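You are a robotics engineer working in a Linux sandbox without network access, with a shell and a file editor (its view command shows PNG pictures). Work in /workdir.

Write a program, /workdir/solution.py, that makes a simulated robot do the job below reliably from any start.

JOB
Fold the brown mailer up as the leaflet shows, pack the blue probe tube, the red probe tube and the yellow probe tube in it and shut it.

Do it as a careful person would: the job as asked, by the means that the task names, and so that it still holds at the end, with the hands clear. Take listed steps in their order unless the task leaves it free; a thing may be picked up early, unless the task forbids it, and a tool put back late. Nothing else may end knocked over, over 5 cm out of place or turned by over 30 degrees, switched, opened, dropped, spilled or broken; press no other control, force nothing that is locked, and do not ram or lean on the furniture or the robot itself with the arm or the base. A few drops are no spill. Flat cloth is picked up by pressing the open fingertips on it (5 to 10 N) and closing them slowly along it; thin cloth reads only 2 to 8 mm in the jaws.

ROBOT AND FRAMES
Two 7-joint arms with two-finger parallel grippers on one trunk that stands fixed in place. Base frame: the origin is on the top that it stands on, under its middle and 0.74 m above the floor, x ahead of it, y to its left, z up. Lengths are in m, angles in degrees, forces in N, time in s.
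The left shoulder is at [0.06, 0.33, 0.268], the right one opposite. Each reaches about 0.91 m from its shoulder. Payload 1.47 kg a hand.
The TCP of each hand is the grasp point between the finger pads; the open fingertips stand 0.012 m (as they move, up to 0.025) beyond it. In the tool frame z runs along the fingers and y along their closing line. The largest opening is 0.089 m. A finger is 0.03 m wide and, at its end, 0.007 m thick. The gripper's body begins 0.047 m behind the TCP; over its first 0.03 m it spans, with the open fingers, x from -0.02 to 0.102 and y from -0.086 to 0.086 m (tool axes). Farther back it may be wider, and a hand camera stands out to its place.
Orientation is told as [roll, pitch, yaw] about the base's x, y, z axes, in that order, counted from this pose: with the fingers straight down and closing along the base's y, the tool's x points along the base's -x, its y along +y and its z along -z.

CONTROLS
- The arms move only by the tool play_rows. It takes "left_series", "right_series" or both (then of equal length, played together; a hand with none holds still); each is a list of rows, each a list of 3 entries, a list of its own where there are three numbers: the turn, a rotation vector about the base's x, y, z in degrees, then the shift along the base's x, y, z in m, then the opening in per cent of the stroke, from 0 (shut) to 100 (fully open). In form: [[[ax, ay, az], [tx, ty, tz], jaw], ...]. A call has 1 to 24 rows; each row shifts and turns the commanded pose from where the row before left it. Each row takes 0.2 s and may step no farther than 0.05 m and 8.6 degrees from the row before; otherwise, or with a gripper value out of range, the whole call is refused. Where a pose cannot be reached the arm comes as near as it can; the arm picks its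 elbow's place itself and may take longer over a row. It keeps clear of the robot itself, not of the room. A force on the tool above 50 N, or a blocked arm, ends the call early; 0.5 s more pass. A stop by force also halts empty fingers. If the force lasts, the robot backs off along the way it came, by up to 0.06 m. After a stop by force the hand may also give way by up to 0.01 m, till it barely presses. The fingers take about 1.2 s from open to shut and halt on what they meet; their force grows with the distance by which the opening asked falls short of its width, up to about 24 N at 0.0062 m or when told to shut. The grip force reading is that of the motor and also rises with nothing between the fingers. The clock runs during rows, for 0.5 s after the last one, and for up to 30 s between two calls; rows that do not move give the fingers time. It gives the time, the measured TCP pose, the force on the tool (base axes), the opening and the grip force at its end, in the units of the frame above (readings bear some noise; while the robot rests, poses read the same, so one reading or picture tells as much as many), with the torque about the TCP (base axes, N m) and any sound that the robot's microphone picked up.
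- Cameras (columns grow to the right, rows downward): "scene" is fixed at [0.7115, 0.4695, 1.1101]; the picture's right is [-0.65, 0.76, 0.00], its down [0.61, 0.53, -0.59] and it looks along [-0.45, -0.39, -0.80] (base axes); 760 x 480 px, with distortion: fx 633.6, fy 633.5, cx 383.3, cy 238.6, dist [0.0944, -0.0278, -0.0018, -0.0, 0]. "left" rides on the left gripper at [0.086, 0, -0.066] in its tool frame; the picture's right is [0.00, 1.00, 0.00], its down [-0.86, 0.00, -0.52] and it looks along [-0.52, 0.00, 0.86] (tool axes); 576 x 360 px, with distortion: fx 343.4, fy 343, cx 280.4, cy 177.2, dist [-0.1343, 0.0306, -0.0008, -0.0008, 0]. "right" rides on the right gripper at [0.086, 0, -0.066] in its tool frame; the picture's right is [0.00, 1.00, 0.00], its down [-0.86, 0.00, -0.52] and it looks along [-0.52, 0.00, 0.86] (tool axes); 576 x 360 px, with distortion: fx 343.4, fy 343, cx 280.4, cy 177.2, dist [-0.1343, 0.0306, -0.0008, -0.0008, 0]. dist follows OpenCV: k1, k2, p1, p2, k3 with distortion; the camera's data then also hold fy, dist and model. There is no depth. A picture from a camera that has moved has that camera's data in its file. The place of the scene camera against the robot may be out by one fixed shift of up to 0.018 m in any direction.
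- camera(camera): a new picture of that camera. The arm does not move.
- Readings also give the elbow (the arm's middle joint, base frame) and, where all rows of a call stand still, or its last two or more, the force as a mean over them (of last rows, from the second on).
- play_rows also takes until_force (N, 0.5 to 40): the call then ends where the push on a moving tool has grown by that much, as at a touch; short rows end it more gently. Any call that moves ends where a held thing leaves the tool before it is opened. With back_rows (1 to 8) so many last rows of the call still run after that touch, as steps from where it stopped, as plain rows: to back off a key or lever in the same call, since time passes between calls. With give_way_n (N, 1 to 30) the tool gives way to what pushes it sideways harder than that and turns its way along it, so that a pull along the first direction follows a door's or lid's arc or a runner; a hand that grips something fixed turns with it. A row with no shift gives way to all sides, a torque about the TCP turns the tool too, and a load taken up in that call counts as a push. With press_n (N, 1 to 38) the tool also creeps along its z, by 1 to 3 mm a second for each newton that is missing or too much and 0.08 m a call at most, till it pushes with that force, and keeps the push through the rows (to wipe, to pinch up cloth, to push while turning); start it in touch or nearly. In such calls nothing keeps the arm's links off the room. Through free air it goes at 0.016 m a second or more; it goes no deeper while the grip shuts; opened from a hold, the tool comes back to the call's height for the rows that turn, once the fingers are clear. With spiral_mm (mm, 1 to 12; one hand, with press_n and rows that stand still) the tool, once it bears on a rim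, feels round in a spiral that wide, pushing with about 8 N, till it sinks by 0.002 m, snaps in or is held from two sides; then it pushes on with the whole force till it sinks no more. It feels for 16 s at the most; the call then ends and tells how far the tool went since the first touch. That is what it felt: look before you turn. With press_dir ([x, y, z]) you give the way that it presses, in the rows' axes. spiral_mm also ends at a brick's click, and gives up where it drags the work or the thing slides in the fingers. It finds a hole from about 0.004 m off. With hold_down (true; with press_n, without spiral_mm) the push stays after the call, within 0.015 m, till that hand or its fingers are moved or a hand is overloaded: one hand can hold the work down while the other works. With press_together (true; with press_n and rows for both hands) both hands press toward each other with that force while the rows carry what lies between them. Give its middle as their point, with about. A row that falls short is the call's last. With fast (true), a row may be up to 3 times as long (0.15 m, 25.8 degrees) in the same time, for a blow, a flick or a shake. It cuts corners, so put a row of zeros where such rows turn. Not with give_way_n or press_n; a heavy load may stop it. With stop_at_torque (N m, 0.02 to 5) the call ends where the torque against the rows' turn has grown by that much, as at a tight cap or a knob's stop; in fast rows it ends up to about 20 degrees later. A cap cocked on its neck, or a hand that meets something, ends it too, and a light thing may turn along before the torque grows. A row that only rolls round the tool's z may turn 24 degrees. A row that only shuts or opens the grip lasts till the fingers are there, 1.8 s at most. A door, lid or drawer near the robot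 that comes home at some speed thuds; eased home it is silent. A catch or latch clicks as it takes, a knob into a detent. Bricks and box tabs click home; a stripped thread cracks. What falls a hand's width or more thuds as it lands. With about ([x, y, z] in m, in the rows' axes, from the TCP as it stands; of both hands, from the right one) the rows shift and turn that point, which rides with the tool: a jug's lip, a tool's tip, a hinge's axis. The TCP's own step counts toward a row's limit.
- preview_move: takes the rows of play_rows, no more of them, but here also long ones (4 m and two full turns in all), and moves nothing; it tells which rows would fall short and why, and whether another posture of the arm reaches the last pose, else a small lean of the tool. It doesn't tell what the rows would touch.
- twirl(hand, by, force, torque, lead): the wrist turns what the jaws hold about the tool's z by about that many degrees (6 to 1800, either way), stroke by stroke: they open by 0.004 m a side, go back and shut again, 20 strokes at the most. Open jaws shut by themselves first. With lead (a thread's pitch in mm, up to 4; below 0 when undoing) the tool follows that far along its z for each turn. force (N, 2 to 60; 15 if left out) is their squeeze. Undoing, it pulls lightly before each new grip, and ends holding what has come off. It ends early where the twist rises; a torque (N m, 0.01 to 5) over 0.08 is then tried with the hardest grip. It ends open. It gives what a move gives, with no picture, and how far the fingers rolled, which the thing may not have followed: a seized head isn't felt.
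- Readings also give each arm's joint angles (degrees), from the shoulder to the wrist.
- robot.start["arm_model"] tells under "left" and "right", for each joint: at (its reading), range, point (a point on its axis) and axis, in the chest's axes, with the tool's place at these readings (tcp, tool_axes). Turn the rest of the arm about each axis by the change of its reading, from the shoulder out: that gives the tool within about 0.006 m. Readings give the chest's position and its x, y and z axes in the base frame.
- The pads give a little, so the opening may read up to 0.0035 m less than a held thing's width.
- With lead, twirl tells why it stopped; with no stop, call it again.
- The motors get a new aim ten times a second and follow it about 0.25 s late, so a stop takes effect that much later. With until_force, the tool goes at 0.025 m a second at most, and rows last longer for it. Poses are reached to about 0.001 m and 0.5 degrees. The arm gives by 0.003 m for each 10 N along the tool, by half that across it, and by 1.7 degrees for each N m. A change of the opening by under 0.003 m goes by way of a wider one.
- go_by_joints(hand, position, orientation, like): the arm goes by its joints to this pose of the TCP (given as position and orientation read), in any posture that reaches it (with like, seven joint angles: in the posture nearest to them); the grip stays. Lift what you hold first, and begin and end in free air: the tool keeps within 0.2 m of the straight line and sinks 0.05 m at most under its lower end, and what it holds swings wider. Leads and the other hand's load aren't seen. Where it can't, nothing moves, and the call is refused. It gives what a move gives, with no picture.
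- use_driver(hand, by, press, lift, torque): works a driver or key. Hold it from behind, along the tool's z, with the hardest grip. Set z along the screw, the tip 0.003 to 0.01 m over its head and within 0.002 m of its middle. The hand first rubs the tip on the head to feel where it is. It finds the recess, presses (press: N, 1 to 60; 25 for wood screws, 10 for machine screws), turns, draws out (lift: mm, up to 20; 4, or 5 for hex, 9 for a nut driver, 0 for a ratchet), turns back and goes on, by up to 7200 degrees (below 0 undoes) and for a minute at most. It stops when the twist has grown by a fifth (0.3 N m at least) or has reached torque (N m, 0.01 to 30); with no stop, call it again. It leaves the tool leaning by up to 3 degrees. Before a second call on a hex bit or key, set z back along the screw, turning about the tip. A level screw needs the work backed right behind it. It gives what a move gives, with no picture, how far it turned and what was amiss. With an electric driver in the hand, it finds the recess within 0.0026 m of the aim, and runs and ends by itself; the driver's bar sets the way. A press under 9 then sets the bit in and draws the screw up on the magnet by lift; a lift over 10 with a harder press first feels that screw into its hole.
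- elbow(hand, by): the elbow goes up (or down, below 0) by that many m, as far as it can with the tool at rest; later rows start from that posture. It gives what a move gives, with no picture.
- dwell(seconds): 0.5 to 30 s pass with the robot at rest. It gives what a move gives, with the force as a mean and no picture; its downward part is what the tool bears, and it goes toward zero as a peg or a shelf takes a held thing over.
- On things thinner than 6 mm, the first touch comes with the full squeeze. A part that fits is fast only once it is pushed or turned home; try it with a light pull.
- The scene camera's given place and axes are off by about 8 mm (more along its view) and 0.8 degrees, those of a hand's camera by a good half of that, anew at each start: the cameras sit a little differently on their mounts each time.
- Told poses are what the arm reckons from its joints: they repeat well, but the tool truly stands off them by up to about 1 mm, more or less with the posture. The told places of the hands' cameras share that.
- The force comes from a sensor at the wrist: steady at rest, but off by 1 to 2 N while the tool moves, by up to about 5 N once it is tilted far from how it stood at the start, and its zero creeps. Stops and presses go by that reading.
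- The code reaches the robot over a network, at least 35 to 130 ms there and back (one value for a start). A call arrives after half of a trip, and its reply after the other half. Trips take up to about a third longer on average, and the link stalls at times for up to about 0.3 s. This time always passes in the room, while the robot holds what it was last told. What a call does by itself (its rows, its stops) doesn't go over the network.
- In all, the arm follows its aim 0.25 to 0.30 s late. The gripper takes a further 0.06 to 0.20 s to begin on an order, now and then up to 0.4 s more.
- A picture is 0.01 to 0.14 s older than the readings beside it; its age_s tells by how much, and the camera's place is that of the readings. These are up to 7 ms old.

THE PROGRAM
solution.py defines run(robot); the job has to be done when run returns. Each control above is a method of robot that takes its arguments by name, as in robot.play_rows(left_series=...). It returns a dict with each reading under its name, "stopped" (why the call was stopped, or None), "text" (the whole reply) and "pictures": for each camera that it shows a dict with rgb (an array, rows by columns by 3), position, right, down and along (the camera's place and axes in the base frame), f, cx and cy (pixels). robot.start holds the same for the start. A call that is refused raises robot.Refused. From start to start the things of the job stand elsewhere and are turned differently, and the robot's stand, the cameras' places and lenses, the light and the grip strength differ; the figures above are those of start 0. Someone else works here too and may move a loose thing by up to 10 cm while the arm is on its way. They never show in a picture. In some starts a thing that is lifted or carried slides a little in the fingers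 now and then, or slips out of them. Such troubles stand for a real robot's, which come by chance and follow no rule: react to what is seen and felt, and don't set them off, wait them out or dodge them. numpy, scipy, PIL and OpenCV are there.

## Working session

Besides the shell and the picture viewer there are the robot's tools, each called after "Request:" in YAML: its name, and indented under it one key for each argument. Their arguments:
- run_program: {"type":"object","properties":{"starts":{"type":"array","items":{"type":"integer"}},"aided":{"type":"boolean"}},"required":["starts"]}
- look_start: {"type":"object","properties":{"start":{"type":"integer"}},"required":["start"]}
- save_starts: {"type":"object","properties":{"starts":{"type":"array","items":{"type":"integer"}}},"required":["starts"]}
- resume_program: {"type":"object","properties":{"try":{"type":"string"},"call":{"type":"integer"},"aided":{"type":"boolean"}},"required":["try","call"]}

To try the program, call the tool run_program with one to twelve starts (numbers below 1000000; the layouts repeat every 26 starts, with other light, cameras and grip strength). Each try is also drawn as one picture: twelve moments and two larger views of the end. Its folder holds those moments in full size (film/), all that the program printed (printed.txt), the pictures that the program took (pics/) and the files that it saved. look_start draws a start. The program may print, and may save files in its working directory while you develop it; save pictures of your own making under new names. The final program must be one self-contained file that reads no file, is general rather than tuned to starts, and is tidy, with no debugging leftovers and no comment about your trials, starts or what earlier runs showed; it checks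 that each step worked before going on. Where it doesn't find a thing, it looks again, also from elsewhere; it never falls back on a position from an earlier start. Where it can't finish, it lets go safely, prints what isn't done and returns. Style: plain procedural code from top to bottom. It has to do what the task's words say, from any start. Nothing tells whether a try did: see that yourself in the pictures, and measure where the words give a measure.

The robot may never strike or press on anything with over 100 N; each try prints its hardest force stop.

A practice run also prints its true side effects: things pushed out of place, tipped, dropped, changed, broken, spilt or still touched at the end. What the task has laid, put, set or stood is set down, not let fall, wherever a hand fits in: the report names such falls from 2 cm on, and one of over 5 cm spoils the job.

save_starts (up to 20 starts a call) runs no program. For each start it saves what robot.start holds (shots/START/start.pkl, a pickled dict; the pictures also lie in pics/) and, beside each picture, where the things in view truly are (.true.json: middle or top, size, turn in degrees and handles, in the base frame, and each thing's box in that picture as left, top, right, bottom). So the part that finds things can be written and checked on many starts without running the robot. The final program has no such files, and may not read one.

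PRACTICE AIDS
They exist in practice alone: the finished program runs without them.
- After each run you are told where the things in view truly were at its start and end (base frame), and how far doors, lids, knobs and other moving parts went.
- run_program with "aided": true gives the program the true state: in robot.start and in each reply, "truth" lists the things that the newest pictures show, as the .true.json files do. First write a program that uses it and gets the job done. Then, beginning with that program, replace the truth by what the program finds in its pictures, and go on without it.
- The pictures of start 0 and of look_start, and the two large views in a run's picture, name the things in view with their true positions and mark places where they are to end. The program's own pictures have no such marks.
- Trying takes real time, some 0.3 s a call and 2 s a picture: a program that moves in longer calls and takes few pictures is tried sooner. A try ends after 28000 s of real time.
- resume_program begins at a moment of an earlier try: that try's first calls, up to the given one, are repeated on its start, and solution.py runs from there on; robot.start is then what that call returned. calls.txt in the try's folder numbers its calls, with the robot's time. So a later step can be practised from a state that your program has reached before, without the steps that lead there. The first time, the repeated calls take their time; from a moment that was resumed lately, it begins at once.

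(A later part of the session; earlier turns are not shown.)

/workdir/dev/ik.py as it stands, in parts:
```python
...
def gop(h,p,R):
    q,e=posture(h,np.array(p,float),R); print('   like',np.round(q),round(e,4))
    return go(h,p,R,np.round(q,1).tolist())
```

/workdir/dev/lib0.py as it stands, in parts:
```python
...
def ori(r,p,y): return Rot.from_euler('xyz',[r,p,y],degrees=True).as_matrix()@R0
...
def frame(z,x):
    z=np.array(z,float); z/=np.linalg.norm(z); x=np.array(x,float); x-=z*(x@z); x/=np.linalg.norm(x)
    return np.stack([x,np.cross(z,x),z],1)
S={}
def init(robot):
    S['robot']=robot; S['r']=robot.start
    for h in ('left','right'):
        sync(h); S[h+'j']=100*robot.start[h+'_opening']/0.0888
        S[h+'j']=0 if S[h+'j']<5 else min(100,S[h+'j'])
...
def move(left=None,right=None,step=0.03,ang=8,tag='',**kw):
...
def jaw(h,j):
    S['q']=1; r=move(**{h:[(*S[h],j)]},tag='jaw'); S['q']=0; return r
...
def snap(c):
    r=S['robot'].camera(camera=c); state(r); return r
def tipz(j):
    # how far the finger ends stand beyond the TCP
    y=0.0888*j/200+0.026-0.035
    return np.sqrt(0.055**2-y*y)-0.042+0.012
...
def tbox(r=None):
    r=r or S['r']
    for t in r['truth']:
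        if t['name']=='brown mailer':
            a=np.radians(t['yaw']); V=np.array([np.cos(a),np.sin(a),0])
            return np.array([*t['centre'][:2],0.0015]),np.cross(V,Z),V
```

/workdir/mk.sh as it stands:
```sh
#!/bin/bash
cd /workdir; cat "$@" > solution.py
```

View /workdir/v/a.jpg

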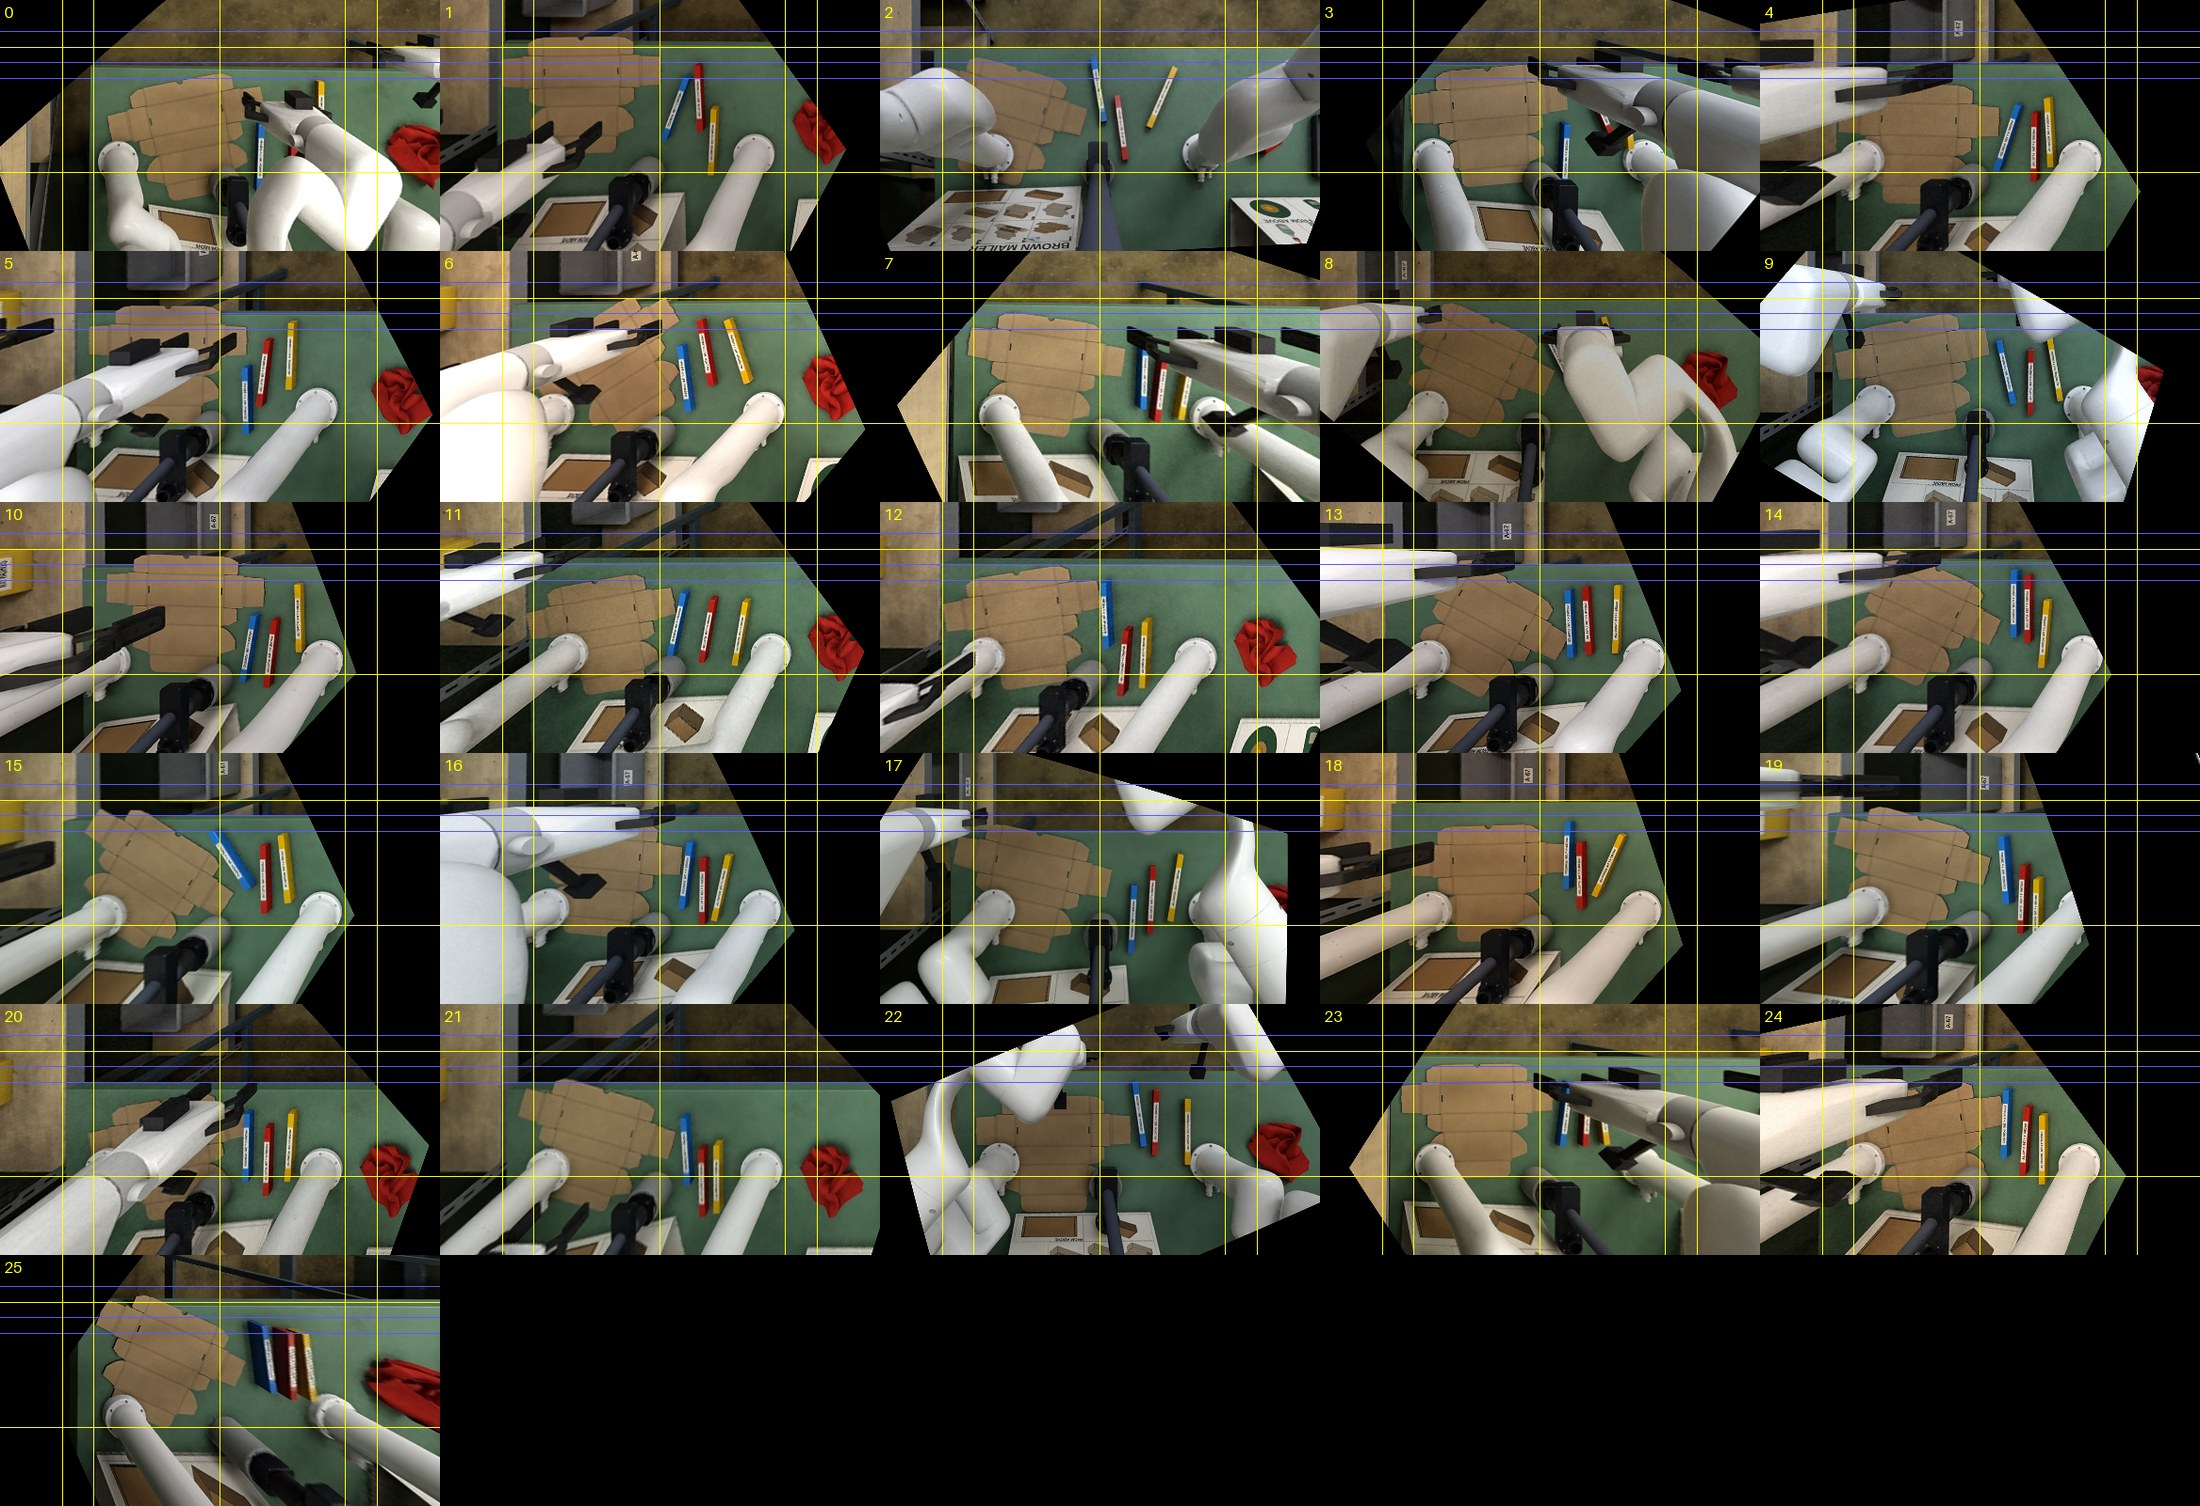

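```bash
cd /workdir; cat >> dev/lib0.py <<'EOF'
def note(r,tag=''):
    S['r']=r
    ex=[l[:100] for l in r['text'].split('\n') if not l.startswith(('left_','right_','chest','time_s','truth','left joints al','right joints al','stops so far','hardest press'))]
    ex=[l for l in ex if 'as much as was asked' not in l and 'changed by as much' not in l]
    if ex or not S.get('q'): print(f"[{r['time_s']}] {tag}",*[f"{h[0]}:{r[h+'_position']} F{r[h+'_contact_force']} o{r[h+'_opening']}" for h in S.get('hs',('left','right'))],ex if ex else '')
def state(r=None):
    r=r or S['r']; out=[]
    for t in r.get('truth',[]):
        n=t['name'].replace('brown mailer','').strip()
        if 'now' in t:
            if abs(t['now'])>=1.5: out.append(''.join(w[0] for w in n.split())+f"={t['now']:.0f}")
        elif n=='': out.append(f"M {t['centre']} yaw {t['yaw']} tilt {t.get('tilt')}")
    print('    ',', '.join(sorted(out)),'F',S['r']['left_contact_force'],S['r']['right_contact_force'])
def press(h,q,R,j,f):
    tz=tipz(j); p=q-R[:,2]*tz
    move(**{h:[(p+Z*0.015,R,j)]})
    move(**{h:[(p-Z*0.008,R)]},step=0.004,until_force=3)
    print('touch',S['r'][h+'_position'],S['r'][h+'_contact_force'],p)
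    move(**{h:[(S[h][0]-Z*0.0003*(f-3),R)]},step=0.004)
EOF
cat > dev/e5.py <<'EOF'
def run(robot):
    init(robot); S['q']=1
    C,U,V=tbox()
    Rl=ori(0,0,-90+0); Rl=frame(-Z,U)
    gop('left',C+V*0.0+Z*0.12,Rl)
    press('left',C+V*0.0+Z*0.0015,Rl,100,15)
    R=frame(-Z,-V)
    H=C-V*0.1195+U*0.026
    def pose(a,r): return H+(-V*np.cos(np.radians(a))+Z*np.sin(np.radians(a)))*r-V*0.015+Z*(0.025-0.0012),R
    gop('right',pose(0,0.135)[0]+Z*0.1,R); jaw('right',0)
    press('right',H-V*0.15-Z*0.0015,R,0,3)
    move(right=[(S['right'][0]+Z*0.001,R)])
    move(right=[(S['right'][0]+V*0.02,R)],step=0.004,until_force=3)
    print(S['r']['right_position'],pose(0,0.124)[0]); snap('right')
    p0=S['right'][0]
    for a in (3,6,10,20,30,45,60):
        move(right=[(p0+pose(a,0.124)[0]-pose(0,0.124)[0]+V*0.001-Z*0.01*(a>15),R)],step=0.005); snap('right')
    snap('scene')
EOF
./mk.sh dev/lib0.py dev/ik.py dev/e5.py
```

```text
(no output)
```

Request:
run_program:
  starts: [5]
  aided: true

```text
start 5: the program ran to its end; ended at 34 s after 27 calls; force stops 0; side effects: mailer is still touched; picture: runs/010_start5/film.png
truly, at the start (base frame, m): brown mailer middle [0.27, 0.134, 0.002], turned 90.0 degrees; blue probe tube middle [0.093, -0.12, 0.009], turned -179.0 degrees; red probe tube middle [0.178, -0.173, 0.009], turned 173.0 degrees; yellow probe tube middle [0.231, -0.255, 0.009], turned 178.0 degrees; brown mailer front wall middle [0.348, 0.133, 0.002], turned to -0.0 degrees (shut 90.0, open 0.0); brown mailer left front ear middle [0.347, -0.004, 0.002], turned to -0.0 degrees (shut 90.0, open 0.0); brown mailer right front ear middle [0.347, 0.271, 0.002], turned to -0.0 degrees (shut 90.0, open 0.0); brown mailer left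 outer wall middle [0.27, -0.015, 0.002], turned to -0.0 degrees (shut 90.0, open 0.0); brown mailer left wall top middle [0.27, -0.048, 0.002], turned to 0.0 degrees (shut 90.0, open 0.0); brown mailer left inner wall middle [0.27, -0.08, 0.002], turned to 0.0 degrees (shut 90.0, open 0.0); brown mailer right outer wall middle [0.27, 0.283, 0.002], turned to -0.0 degrees (shut 90.0, open 0.0); brown mailer back wall middle [0.191, 0.134, 0.002], turned to -0.0 degrees (shut 90.0, open 0.0); brown mailer left back ear middle [0.193, -0.004, 0.002], turned to 0.0 degrees (shut 90.0, open 0.0); brown mailer right wall top middle [0.27, 0.315, 0.002], turned to 0.0 degrees (shut 90.0, open 0.0); brown mailer right inner wall middle [0.27, 0.347, 0.002], turned to 0.0 degrees (shut 90.0, open 0.0); brown mailer lid middle [0.115, 0.134, 0.002], turned to -0.0 degrees (shut 90.0, open 0.0)
truly, at the end (base frame, m): brown mailer middle [0.269, 0.138, 0.002], turned 90.0 degrees; blue probe tube middle [0.093, -0.12, 0.009], turned -179.0 degrees; brown mailer inside top [0.265, 0.138, 0.003], turned 90.0 degrees; red probe tube middle [0.227, -0.197, 0.009], turned 174.0 degrees; yellow probe tube middle [0.231, -0.255, 0.009], turned 178.0 degrees; brown mailer front wall middle [0.348, 0.139, 0.002], turned to 0.0 degrees (shut 90.0, open 0.0); brown mailer back wall middle [0.191, 0.138, 0.002], turned to 0.0 degrees (shut 90.0, open 0.0); brown mailer left wall top middle [0.27, -0.044, 0.002], turned to 0.0 degrees (shut 90.0, open 0.0); brown mailer left inner wall middle [0.27, -0.076, 0.002], turned to -0.0 degrees (shut 90.0, open 0.0); brown mailer left outer wall middle [0.27, -0.011, 0.002], turned to 0.1 degrees (shut 90.0, open 0.0); brown mailer left front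 ear middle [0.347, 0.001, 0.002], turned to 0.0 degrees (shut 90.0, open 0.0); brown mailer left back ear middle [0.193, 0.001, 0.002], turned to 0.0 degrees (shut 90.0, open 0.0); brown mailer right outer wall middle [0.269, 0.287, 0.002], turned to 0.0 degrees (shut 90.0, open 0.0); brown mailer lid middle [0.114, 0.138, 0.002], turned to -0.0 degrees (shut 90.0, open 0.0); brown mailer right front ear middle [0.346, 0.276, 0.002], turned to 0.0 degrees (shut 90.0, open 0.0); brown mailer right wall top middle [0.269, 0.32, 0.002], turned to 0.0 degrees (shut 90.0, open 0.0)
truly, parts that move: brown mailer front wall turns from 90 (shut) to 0 (open) degrees: -0 at the start, -0 to -0 on the way, 0 at the end; brown mailer left front ear turns from 90 (shut) to 0 (open) degrees: -0 at the start, -0 to -0 on the way, 0 at the end; brown mailer right front ear turns from 90 (shut) to 0 (open) degrees: -0 at the start, -0 to -0 on the way, 0 at the end; brown mailer left outer wall turns from 90 (shut) to 0 (open) degrees: -0 at the start, -0 to 0.1 on the way, 0.1 at the end; brown mailer left wall top turns from 90 (shut) to 0 (open) degrees: 0 at the start, 0 to 0 on the way, 0 at the end; brown mailer left inner wall turns from 90 (shut) to 0 (open) degrees: 0 at the start, 0 to 0 on the way, -0 at the end; brown mailer right outer wall turns from 90 (shut) to 0 (open) degrees: -0 at the start, -0 to -0 on the way, 0 at the end; brown mailer back wall turns from 90 (shut) to 0 (open) degrees: -0 at the start, -0 to -0 on the way, 0 at the end
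   like [ 43. -27.  -0. 162.  -0.  46.  43.] 0.0
   q [43.7, -27.2, -0.6, 161.6, -0.7, 45.6, 43.5] elbow [-0.003, 0.3911, 0.553]
touch [0.2701, 0.1337, 0.0147] [0.1, -0.5, 0.9] [0.27       0.134      0.01509323]
   like [ 39. -23.   0. 158.   0.  45. 129.] 0.0
   q [35.7, -23.5, 3.9, 158.2, 2.3, 45.2, 127.9] elbow [0.002, -0.367, 0.558]
[18.1]  r:[0.2958, -0.1354, 0.0392] F[-0.3, -0.1, -0.1] o0.0 
[19.8]  r:[0.296, -0.1355, 0.0245] F[-0.6, -0.5, 0.5] o0.0 
touch [0.296, -0.1355, 0.0245] [-0.6, -0.5, 0.5] [ 0.296      -0.1355      0.02425864]
[20.6]  r:[0.296, -0.1355, 0.0245] F[-0.7, -0.4, 0.3] o0.0 
[21.4]  r:[0.296, -0.1352, 0.0253] F[-0.5, 0.0, -0.2] o0.0 
[23.2]  r:[0.2957, -0.1225, 0.0249] F[-0.6, 0.2, -0.3] o0.0 
[0.2957, -0.1225, 0.0249] [ 0.296  -0.1245  0.0253]
     M [0.269, 0.138, 0.002] yaw 90.0 tilt 0 F [-0.1, 0.1, 0.2] [-0.6, 0.2, -0.3]
[24.3]  r:[0.2961, -0.1212, 0.0319] F[-0.3, 0.1, -0.1] o0.0 
     M [0.269, 0.138, 0.002] yaw 90.0 tilt 0 F [-0.1, 0.0, 0.3] [-0.3, 0.1, -0.1]
[25.4]  r:[0.2957, -0.1202, 0.038] F[0.0, -0.1, -0.3] o0.0 
     M [0.269, 0.138, 0.002] yaw 90.0 tilt 0 F [-0.1, -0.2, 0.2] [0.0, -0.1, -0.3]
[26.4]  r:[0.2963, -0.1191, 0.0473] F[-0.5, 0.1, -0.8] o0.0 
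     M [0.269, 0.138, 0.002] yaw 90.0 tilt 0 F [-0.1, -0.1, 0.3] [-0.5, 0.1, -0.8]
[27.7]  r:[0.296, -0.114, 0.0576] F[-0.1, -0.1, 0.0] o0.0 
     M [0.269, 0.138, 0.002] yaw 90.0 tilt 0 F [0.0, 0.4, 0.2] [-0.1, -0.1, 0.0]
[29.4]  r:[0.2955, -0.1049, 0.0777] F[0.0, -0.2, 0.0] o0.0 
     M [0.269, 0.138, 0.002] yaw 90.0 tilt 0 F [-0.1, 0.0, 0.4] [0.0, -0.2, 0.0]
[31.4]  r:[0.2963, -0.0848, 0.1026] F[-0.3, -0.2, -0.1] o0.0 
     M [0.269, 0.138, 0.002] yaw 90.0 tilt 0 F [-0.2, 0.0, 0.3] [-0.3, -0.2, -0.1]
[33.5]  r:[0.2961, -0.0594, 0.1222] F[-0.2, -0.1, 0.0] o0.0 
     M [0.269, 0.138, 0.002] yaw 90.0 tilt 0 F [0.0, -0.2, 0.3] [-0.2, -0.1, 0.0]
     M [0.269, 0.138, 0.002] yaw 90.0 tilt 0 F [0.0, -0.2, 0.3] [-0.2, -0.1, 0.0]
```

```bash
cd /workdir; cat runs/010_start5/calls.txt | head -14; cat > dev/e5.py <<'EOF'
def run(robot):
    init(robot)
    print(robot.start['text'])
    for i in range(5):
        r=move(left=[(S['left'][0]-Z*0.001,S['left'][1])],step=0.004)
    r=move(left=[(S['left'][0]+Z*0.006,S['left'][1])],step=0.004)
    r=move(left=[S['left']]*6,press_n=15,hold_down=True); print(r['text'])
    r=move(right=[(S['right'][0]+Z*0.01,S['right'][1])]); print(r['left_contact_force'],r['left_position'])
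EOF
./mk.sh dev/lib0.py dev/ik.py dev/e5.py
```

```text
1 4.6 s go_by_joints
2 6.0 s play_rows
3 7.8 s play_rows
4 8.6 s play_rows
5 14.8 s go_by_joints
6 16.9 s play_rows
7 18.1 s play_rows
8 19.8 s play_rows
9 20.6 s play_rows
10 21.4 s play_rows
11 23.2 s play_rows
12 23.3 s camera
13 24.3 s play_rows
14 24.3 s camera
```

Request:
resume_program:
  try: "runs/010_start5"
  call: 3
  aided: true

```text
start 5: the program ran to its end; ended at 15 s after 8 calls; force stops 0; side effects: mailer is still touched; picture: runs/011_start5/film.png
truly, at the start (base frame, m): brown mailer middle [0.27, 0.134, 0.002], turned 90.0 degrees; blue probe tube middle [0.093, -0.12, 0.009], turned -179.0 degrees; red probe tube middle [0.178, -0.173, 0.009], turned 173.0 degrees; yellow probe tube middle [0.231, -0.255, 0.009], turned 178.0 degrees; brown mailer front wall middle [0.348, 0.133, 0.002], turned to -0.0 degrees (shut 90.0, open 0.0); brown mailer left front ear middle [0.347, -0.004, 0.002], turned to -0.0 degrees (shut 90.0, open 0.0); brown mailer right front ear middle [0.347, 0.271, 0.002], turned to -0.0 degrees (shut 90.0, open 0.0); brown mailer left outer wall middle [0.27, -0.015, 0.002], turned to -0.0 degrees (shut 90.0, open 0.0); brown mailer left wall top middle [0.27, -0.048, 0.002], turned to 0.0 degrees (shut 90.0, open 0.0); brown mailer left inner wall middle [0.27, -0.08, 0.002], turned to 0.0 degrees (shut 90.0, open 0.0); brown mailer right outer wall middle [0.27, 0.283, 0.002], turned to -0.0 degrees (shut 90.0, open 0.0); brown mailer back wall middle [0.191, 0.134, 0.002], turned to -0.0 degrees (shut 90.0, open 0.0); brown mailer left back ear middle [0.193, -0.004, 0.002], turned to 0.0 degrees (shut 90.0, open 0.0);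 brown mailer right wall top middle [0.27, 0.315, 0.002], turned to 0.0 degrees (shut 90.0, open 0.0); brown mailer right inner wall middle [0.27, 0.347, 0.002], turned to 0.0 degrees (shut 90.0, open 0.0); brown mailer lid middle [0.115, 0.134, 0.002], turned to -0.0 degrees (shut 90.0, open 0.0)
truly, at the end (base frame, m): brown mailer middle [0.27, 0.133, 0.002], turned 90.0 degrees; blue probe tube middle [0.093, -0.12, 0.009], turned -179.0 degrees; red probe tube middle [0.178, -0.173, 0.009], turned 173.0 degrees; yellow probe tube middle [0.231, -0.255, 0.009], turned 178.0 degrees; brown mailer front wall middle [0.349, 0.133, 0.002], turned to 0.0 degrees (shut 90.0, open 0.0); brown mailer back wall middle [0.192, 0.134, 0.002], turned to 0.0 degrees (shut 90.0, open 0.0); brown mailer left outer wall middle [0.27, -0.016, 0.002], turned to 0.0 degrees (shut 90.0, open 0.0); brown mailer right outer wall middle [0.271, 0.282, 0.002], turned to 0.0 degrees (shut 90.0, open 0.0); brown mailer left front ear middle [0.347, -0.004, 0.002], turned to 0.0 degrees (shut 90.0, open 0.0); brown mailer lid middle [0.115, 0.134, 0.002], turned to -0.0 degrees (shut 90.0, open 0.0); brown mailer left back ear middle [0.193, -0.004, 0.002], turned to 0.0 degrees (shut 90.0, open 0.0); brown mailer right front ear middle [0.347, 0.271, 0.002], turned to 0.0 degrees (shut 90.0, open 0.0); brown mailer left wall top middle [0.27, -0.048, 0.002], turned to -0.0 degrees (shut 90.0, open 0.0); brown mailer right wall top middle [0.271, 0.315, 0.002], turned to -0.0 degrees (shut 90.0, open 0.0); brown mailer left lid wing middle [0.115, 0.004, 0.002], turned to 0.0 degrees (shut 90.0, open 0.0); brown mailer left inner wall middle [0.27, -0.08, 0.002], turned to -0.0 degrees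 (shut 90.0, open 0.0)
truly, parts that move: brown mailer front wall turns from 90 (shut) to 0 (open) degrees: -0 at the start, -0 to -0 on the way, 0 at the end; brown mailer left front ear turns from 90 (shut) to 0 (open) degrees: -0 at the start, -0 to -0 on the way, 0 at the end; brown mailer right front ear turns from 90 (shut) to 0 (open) degrees: -0 at the start, -0 to -0 on the way, 0 at the end; brown mailer left outer wall turns from 90 (shut) to 0 (open) degrees: -0 at the start, -0 to -0 on the way, 0 at the end; brown mailer left wall top turns from 90 (shut) to 0 (open) degrees: 0 at the start, 0 to 0 on the way, -0 at the end; brown mailer left inner wall turns from 90 (shut) to 0 (open) degrees: 0 at the start, 0 to 0 on the way, -0 at the end; brown mailer right outer wall turns from 90 (shut) to 0 (open) degrees: -0 at the start, -0 to -0 on the way, 0 at the end; brown mailer back wall turns from 90 (shut) to 0 (open) degrees: -0 at the start, -0 to -0 on the way, 0 at the end
time_s: 7.8
left_position: [0.27, 0.1337, 0.015]
left_orientation: [-0.1, 0.1, 179.9]
left_contact_force: [0.1, -0.5, 0.9]
left_ft_torque: [0.05, 0.0, 0.01]
left_opening: 0.0888
left_gripper_force: 0.0
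left_joint angles: [42.8, -3.8, 0.3, 166.0, -0.5, 17.9, 43.4]
left_elbow: [0.084, 0.3081, 0.564]
right_position: [0.4295, -0.2952, 0.2854]
right_orientation: [0.0, 0.0, 0.0]
right_contact_force: [-0.3, 0.2, -0.1]
right_ft_torque: [-0.04, -0.04, 0.0]
right_opening: 0.0888
right_gripper_force: 0.1
right_joint angles: [65.5, -34.1, -47.7, 126.9, -25.0, 78.7, -151.6]
right_elbow: [0.039, -0.4689, 0.5299]
left joints allow a turn about the tool's z of: [220.0, -130.0]
chest position: [0.0001, 0.0, 0.2679]
chest axes: [[1.0, 0.0, 0.0], [0.0, 1.0, 0.0], [0.0, 0.0, 1.0]]
stopped in row 6 (left hand): the force on the tool changed by as much as was asked; the commanded pose now lies on the row's line, as far along as the tool got
[8.6]  l:[0.27, 0.1337, 0.0149] F[-0.6, 0.5, 3.1] o0.0888 
[9.4]  l:[0.27, 0.1337, 0.0148] F[-1.5, 1.1, 6.0] o0.0892 
[10.2]  l:[0.27, 0.1335, 0.0147] F[-2.4, 1.9, 9.1] o0.0892 
[11.0]  l:[0.27, 0.1333, 0.0146] F[-3.5, 2.5, 11.7] o0.0892 
[11.8]  l:[0.2701, 0.1333, 0.0145] F[-3.3, 1.4, 14.1] o0.0892 
[12.8]  l:[0.2702, 0.1339, 0.0157] F[-0.1, 0.1, 0.1] o0.0888 
[14.6]  l:[0.2704, 0.1331, 0.0142] F[-3.6, 1.8, 14.6] o0.0892 
time_s: 14.6
left_position: [0.2704, 0.1331, 0.0142]
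left_orientation: [-0.3, 0.1, 179.8]
left_contact_force: [-3.6, 1.8, 14.6]
left_mean force: [-3.68, 1.95, 14.21]
left_still pressing with: 15
left_ft_torque: [0.12, 0.1, -0.03]
left_opening: 0.0892
left_gripper_force: 0.7
left_joint angles: [42.6, -3.5, 0.6, 165.8, -0.8, 17.8, 43.7]
left_elbow: [0.0848, 0.3057, 0.5639]
right_position: [0.4295, -0.2952, 0.2854]
right_orientation: [0.0, 0.0, 0.0]
right_contact_force: [-0.3, -0.1, -0.4]
right_mean force: [-0.26, 0.02, -0.19]
right_ft_torque: [0.01, -0.04, 0.0]
right_opening: 0.0888
right_gripper_force: 0.0
right_joint angles: [65.5, -34.1, -47.7, 126.9, -25.0, 78.7, -151.6]
right_elbow: [0.039, -0.4689, 0.5299]
left joints allow a turn about the tool's z of: [220.0, -130.0]
chest position: [0.0001, 0.0, 0.2679]
chest axes: [[1.0, 0.0, 0.0001], [0.0, 1.0, 0.0001], [-0.0001, -0.0001, 1.0]]
[15.4]  r:[0.4292, -0.2952, 0.2956] F[-0.3, -0.2, -0.5] o0.0888 
[-3.7, 1.6, 14.3] [0.2704, 0.1331, 0.0142]
```

```bash
cd /workdir; ls; ls dev runs; cat dev/lib0.py; cat dev/ik.py; cat last.sh; cat dev/util.py
```

```text
dev
last.sh
mk.sh
pics
runs
shots
solution.py
start0
v
dev:
e1.py
e2.py
e3.py
e4.py
e5.py
ik.py
kin.py
lib0.py
o1.py
o2.py
t1.py
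util.py

runs:
003_start5
004_start5
005_start5
006_start5
007_start5
008_start5
009_start5
010_start5
011_start5
import numpy as np, cv2
from scipy.spatial.transform import Rotation as Rot, Slerp
R0=np.array([[-1.,0,0],[0,1,0],[0,0,-1]])
def ori(r,p,y): return Rot.from_euler('xyz',[r,p,y],degrees=True).as_matrix()@R0
def eul(R): return Rot.from_matrix(R@R0.T).as_euler('xyz',degrees=True)
def rot(ax,deg): 
    ax=np.array(ax,float); return Rot.from_rotvec(ax/np.linalg.norm(ax)*np.radians(deg)).as_matrix()
def frame(z,x):
    z=np.array(z,float); z/=np.linalg.norm(z); x=np.array(x,float); x-=z*(x@z); x/=np.linalg.norm(x)
    return np.stack([x,np.cross(z,x),z],1)
S={}
def init(robot):
    S['robot']=robot; S['r']=robot.start
    for h in ('left','right'):
        sync(h); S[h+'j']=100*robot.start[h+'_opening']/0.0888
        S[h+'j']=0 if S[h+'j']<5 else min(100,S[h+'j'])
def sync(h):
    S[h]=(np.array(S['r'][h+'_position']),ori(*S['r'][h+'_orientation']))
def note(r,tag=''):
    S['r']=r
    ex=[l for l in r['text'].split('\n') if not l.startswith(('left_','right_','chest','time_s','truth'))]
    if ex or not S.get('q'): print(f"[{r['time_s']}] {tag}",*[f"{h[0]}:{r[h+'_position']} {r[h+'_orientation']} F{r[h+'_contact_force']} o{r[h+'_opening']}" for h in S.get('hs',('left','right'))],ex if ex else '')
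def rows_of(h,way,step,ang):
    p,R=S[h]; j=S[h+'j']; out=[]
    for w in way:
        p2,R2=np.array(w[0],float),w[1]; j2=w[2] if len(w)>2 else j
        rv=Rot.from_matrix(R2@R.T).as_rotvec(degrees=True)
        out.append((p2-p,rv,j2,max(1,int(np.ceil(max(np.linalg.norm(p2-p)/step,np.linalg.norm(rv)/ang))))))
        p,R,j=p2,R2,j2
    return out,(p,R),j
def move(left=None,right=None,step=0.03,ang=8,tag='',**kw):
    ways={h:w for h,w in (('left',left),('right',right)) if w}
    S['hs']=tuple(ways)
    seg={h:rows_of(h,w,step,ang) for h,w in ways.items()}
    n=max(len(w) for w in ways.values()); rows={h:[] for h in ways}
    for i in range(n):
        k=max(seg[h][0][i][3] for h in ways if i<len(seg[h][0]))
        for h in ways:
            dp,rv,j,_=seg[h][0][i] if i<len(seg[h][0]) else (np.zeros(3),np.zeros(3),seg[h][2],1)
            rows[h]+=[[(rv/k).tolist(),(dp/k).tolist(),float(j)]]*k
    N=len(next(iter(rows.values())))
    for a in range(0,N,24):
        r=S['robot'].play_rows(**{h+'_series':rows[h][a:a+24] for h in ways},**kw)
        note(r,tag)
        if 'short' in r['text'] or 'out of reach' in r['text']: r['stopped']='short'
        if r['stopped']: break
    for h in ways:
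        S[h]=seg[h][1]; S[h+'j']=seg[h][2]
        if r['stopped'] or 'press_n' in kw: sync(h)
    return r
def jaw(h,j):
    S['q']=1; r=move(**{h:[(*S[h],j)]},tag='jaw'); S['q']=0; return r
def go(h,p,R,like=None):
    kw={'like':list(like)} if like is not None else {}
    S['hs']=(h,)
    r=S['robot'].go_by_joints(hand=h,position=list(map(float,p)),orientation=eul(R).tolist(),**kw)
    note(r,'go'); print('   q',r[h+'_joint angles'],'elbow',r[h+'_elbow'])
    S[h]=(np.array(p,float),R)
    if r['stopped']: sync(h)
    return r
def state(r=None):
    r=r or S['r']; out=[]
    for t in r.get('truth',[]):
        n=t['name'].replace('brown mailer','').strip()
        if 'now' in t: out.append(f"{n}={t['now']:.0f}")
        elif n=='': out.append(f"M {t['centre']} yaw {t['yaw']} tilt {t.get('tilt')}")
    print('    ',', '.join(sorted(out)))
def snap(c):
    r=S['robot'].camera(camera=c); state(r); return r
def tipz(j):
    # how far the finger ends stand beyond the TCP
    y=0.0888*j/200+0.026-0.035
    return np.sqrt(0.055**2-y*y)-0.042+0.012
def note(r,tag=''):
    S['r']=r
    ex=[l[:110] for l in r['text'].split('\n') if not l.startswith(('left_','right_','chest','time_s','truth','left joints al','right joints al'))]
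    if ex or not S.get('q'): print(f"[{r['time_s']}] {tag}",*[f"{h[0]}:{r[h+'_position']} {r[h+'_orientation']} F{r[h+'_contact_force']} o{r[h+'_opening']}" for h in S.get('hs',('left','right'))],ex if ex else '')
def state(r=None):
    r=r or S['r']; out=[]
    for t in r.get('truth',[]):
        n=t['name'].replace('brown mailer','').strip()
        if 'now' in t:
            if abs(t['now'])>=0.5: out.append(f"{n}={t['now']:.0f}")
        elif n=='': out.append(f"M {t['centre']} yaw {t['yaw']} tilt {t.get('tilt')}")
    print('    ',', '.join(sorted(out)))
Z=np.array([0,0,1.])
def tbox(r=None):
    r=r or S['r']
    for t in r['truth']:
        if t['name']=='brown mailer':
            a=np.radians(t['yaw']); V=np.array([np.cos(a),np.sin(a),0])
            return np.array([*t['centre'][:2],0.0015]),np.cross(V,Z),V
def note(r,tag=''):
    S['r']=r
    ex=[l[:100] for l in r['text'].split('\n') if not l.startswith(('left_','right_','chest','time_s','truth','left joints al','right joints al','stops so far','hardest press'))]
    ex=[l for l in ex if 'as much as was asked' not in l and 'changed by as much' not in l]
    if ex or not S.get('q'): print(f"[{r['time_s']}] {tag}",*[f"{h[0]}:{r[h+'_position']} F{r[h+'_contact_force']} o{r[h+'_opening']}" for h in S.get('hs',('left','right'))],ex if ex else '')
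def state(r=None):
    r=r or S['r']; out=[]
    for t in r.get('truth',[]):
        n=t['name'].replace('brown mailer','').strip()
        if 'now' in t:
            if abs(t['now'])>=1.5: out.append(''.join(w[0] for w in n.split())+f"={t['now']:.0f}")
        elif n=='': out.append(f"M {t['centre']} yaw {t['yaw']} tilt {t.get('tilt')}")
    print('    ',', '.join(sorted(out)),'F',S['r']['left_contact_force'],S['r']['right_contact_force'])
def press(h,q,R,j,f):
    tz=tipz(j); p=q-R[:,2]*tz
    move(**{h:[(p+Z*0.015,R,j)]})
    move(**{h:[(p-Z*0.008,R)]},step=0.004,until_force=3)
    print('touch',S['r'][h+'_position'],S['r'][h+'_contact_force'],p)
    move(**{h:[(S[h][0]-Z*0.0003*(f-3),R)]},step=0.004)
LO=np.array([-175,-116,-175,-3,-175,-95,-175.]); HI=np.array([175,118,175,181,175,178,175.])
PT=np.array([[0.06,0,0.268],[0.06,0,0.268],[0.06,0,0.5611],[0.1125,0,0.5611],[0.0351,0,0.9035],[0.0351,0,0.9035],[-0.041,0,1.0005]])
def fk(h,q):
    s=1 if h=='left' else -1
    R=np.eye(3); t=np.zeros(3); P=[];A=[]
    for i in range(7):
        p=PT[i]+[0,0.33*s,0]; c,n=np.cos(np.radians(q[i])),np.sin(np.radians(q[i]))
        if i%2: a=np.array([0,1.,0]); M=np.array([[c,0,n],[0,1,0],[-n,0,c]])
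        else: a=np.array([0,0,-s*1.]); n*=-s; M=np.array([[c,-n,0],[n,c,0],[0,0,1]])
        P.append(R@p+t);A.append(R@a)
        t=t+R@(p-M@p); R=R@M
    return R@np.array([-0.041,0.33*s,1.1503])+t,R@np.diag([-1.,-1,1]),np.array(P),np.array(A)
def ik(h,p,R,q0,pref=None,it=60):
    q=np.array(q0,float)
    for k in range(it):
        t,T,P,A=fk(h,q)
        e=np.r_[p-t,0.2*Rot.from_matrix(R@T.T).as_rotvec()]
        J=np.r_[np.cross(A,t-P).T,0.2*A.T]
        Ji=J.T@np.linalg.inv(J@J.T+1e-5*np.eye(6))
        dq=np.degrees(Ji@e)
        if pref is not None and k<it-8:
            dq+=(np.eye(7)-Ji@J)@(0.3*np.array([1,1,1,0,1,0,0])*(pref-q))
        dq*=min(1,15/max(1e-9,np.abs(dq).max()))
        q=np.clip(q+dq,LO+2,HI-2)
        if np.abs(dq).max()<0.02: break
    return q,np.linalg.norm(e)
def posture(h,p,R):
    s=1 if h=='left' else -1
    w=p-R[:,2]*0.25
    az=-s*np.degrees(np.arctan2(w[1]-0.33*s,w[0]-0.06))
    best=None
    for q7 in (-120,0,120):
        pref=np.array([az,0,0,110,0,70,q7])
        q,e=ik(h,p,R,pref,pref)
        c=e*1e4+abs(q[2])+abs(q[4])+abs(q[0]-az)
        if best is None or c<best[0]: best=(c,q,e)
    return best[1],best[2]
def gop(h,p,R):
    q,e=posture(h,np.array(p,float),R); print('   like',np.round(q),round(e,4))
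    return go(h,p,R,np.round(q,1).tolist())
#!/bin/bash
# last.sh [n pics] [cols] [w]
cd /workdir; d=$(ls -d runs/* | sort -V | tail -1); echo $d; cut -c1-250 $d/printed.txt | tail -${4:-80}; cd dev; python3 -c "
from util import *
f=sorted([x for x in glob.glob('../$d/pics/*.png') if not os.path.basename(x).startswith('000')])
if f: sheet(f[-${1:-9}:],cols=${2:-3},w=${3:-576})"
import numpy as np, json, cv2, pickle, glob, os
from PIL import Image, ImageDraw
def load(path):
    c=json.load(open(path.replace('.png','.json')))
    for k in ('position','right','down','along','dist'): c[k]=np.array(c[k],float)
    c['rgb']=np.array(Image.open(path).convert('RGB'))
    return c
def proj(c,P):
    d=np.asarray(P,float)-c['position']
    z=d@c['along']; x=d@c['right']/z; y=d@c['down']/z
    k1,k2,p1,p2,k3=c['dist']; r=x*x+y*y; g=1+k1*r+k2*r*r+k3*r**3
    xd=x*g+2*p1*x*y+p2*(r+2*x*x); yd=y*g+p1*(r+2*y*y)+2*p2*x*y
    return np.stack([c['f']*xd+c['cx'],c['fy']*yd+c['cy']],-1)
def ortho(c,x0,x1,y0,y1,z,res):
    xs=np.arange(x1,x0,-res); ys=np.arange(y1,y0,-res)
    X,Y=np.meshgrid(xs,ys,indexing='ij')
    uv=proj(c,np.stack([X,Y,0*X+z],-1)).astype(np.float32)
    return cv2.remap(c['rgb'],uv[...,0],uv[...,1],cv2.INTER_CUBIC)
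def sheet(paths,out='/workdir/v/a.jpg',cols=3,w=640,labels=None):
    ims=[Image.open(p).convert('RGB') if isinstance(p,str) else Image.fromarray(p) for p in paths]
    h=int(w*ims[0].height/ims[0].width); rows=(len(ims)+cols-1)//cols
    S=Image.new('RGB',(w*cols,h*rows))
    for i,a in enumerate(ims):
        a=a.resize((w,h),Image.LANCZOS)
        t=labels[i] if labels else (os.path.basename(paths[i]) if isinstance(paths[i],str) else str(i))
        ImageDraw.Draw(a).text((4,2),t,fill='yellow',font_size=16)
        S.paste(a,(w*(i%cols),h*(i//cols)))
    S.save(out,quality=88)
```

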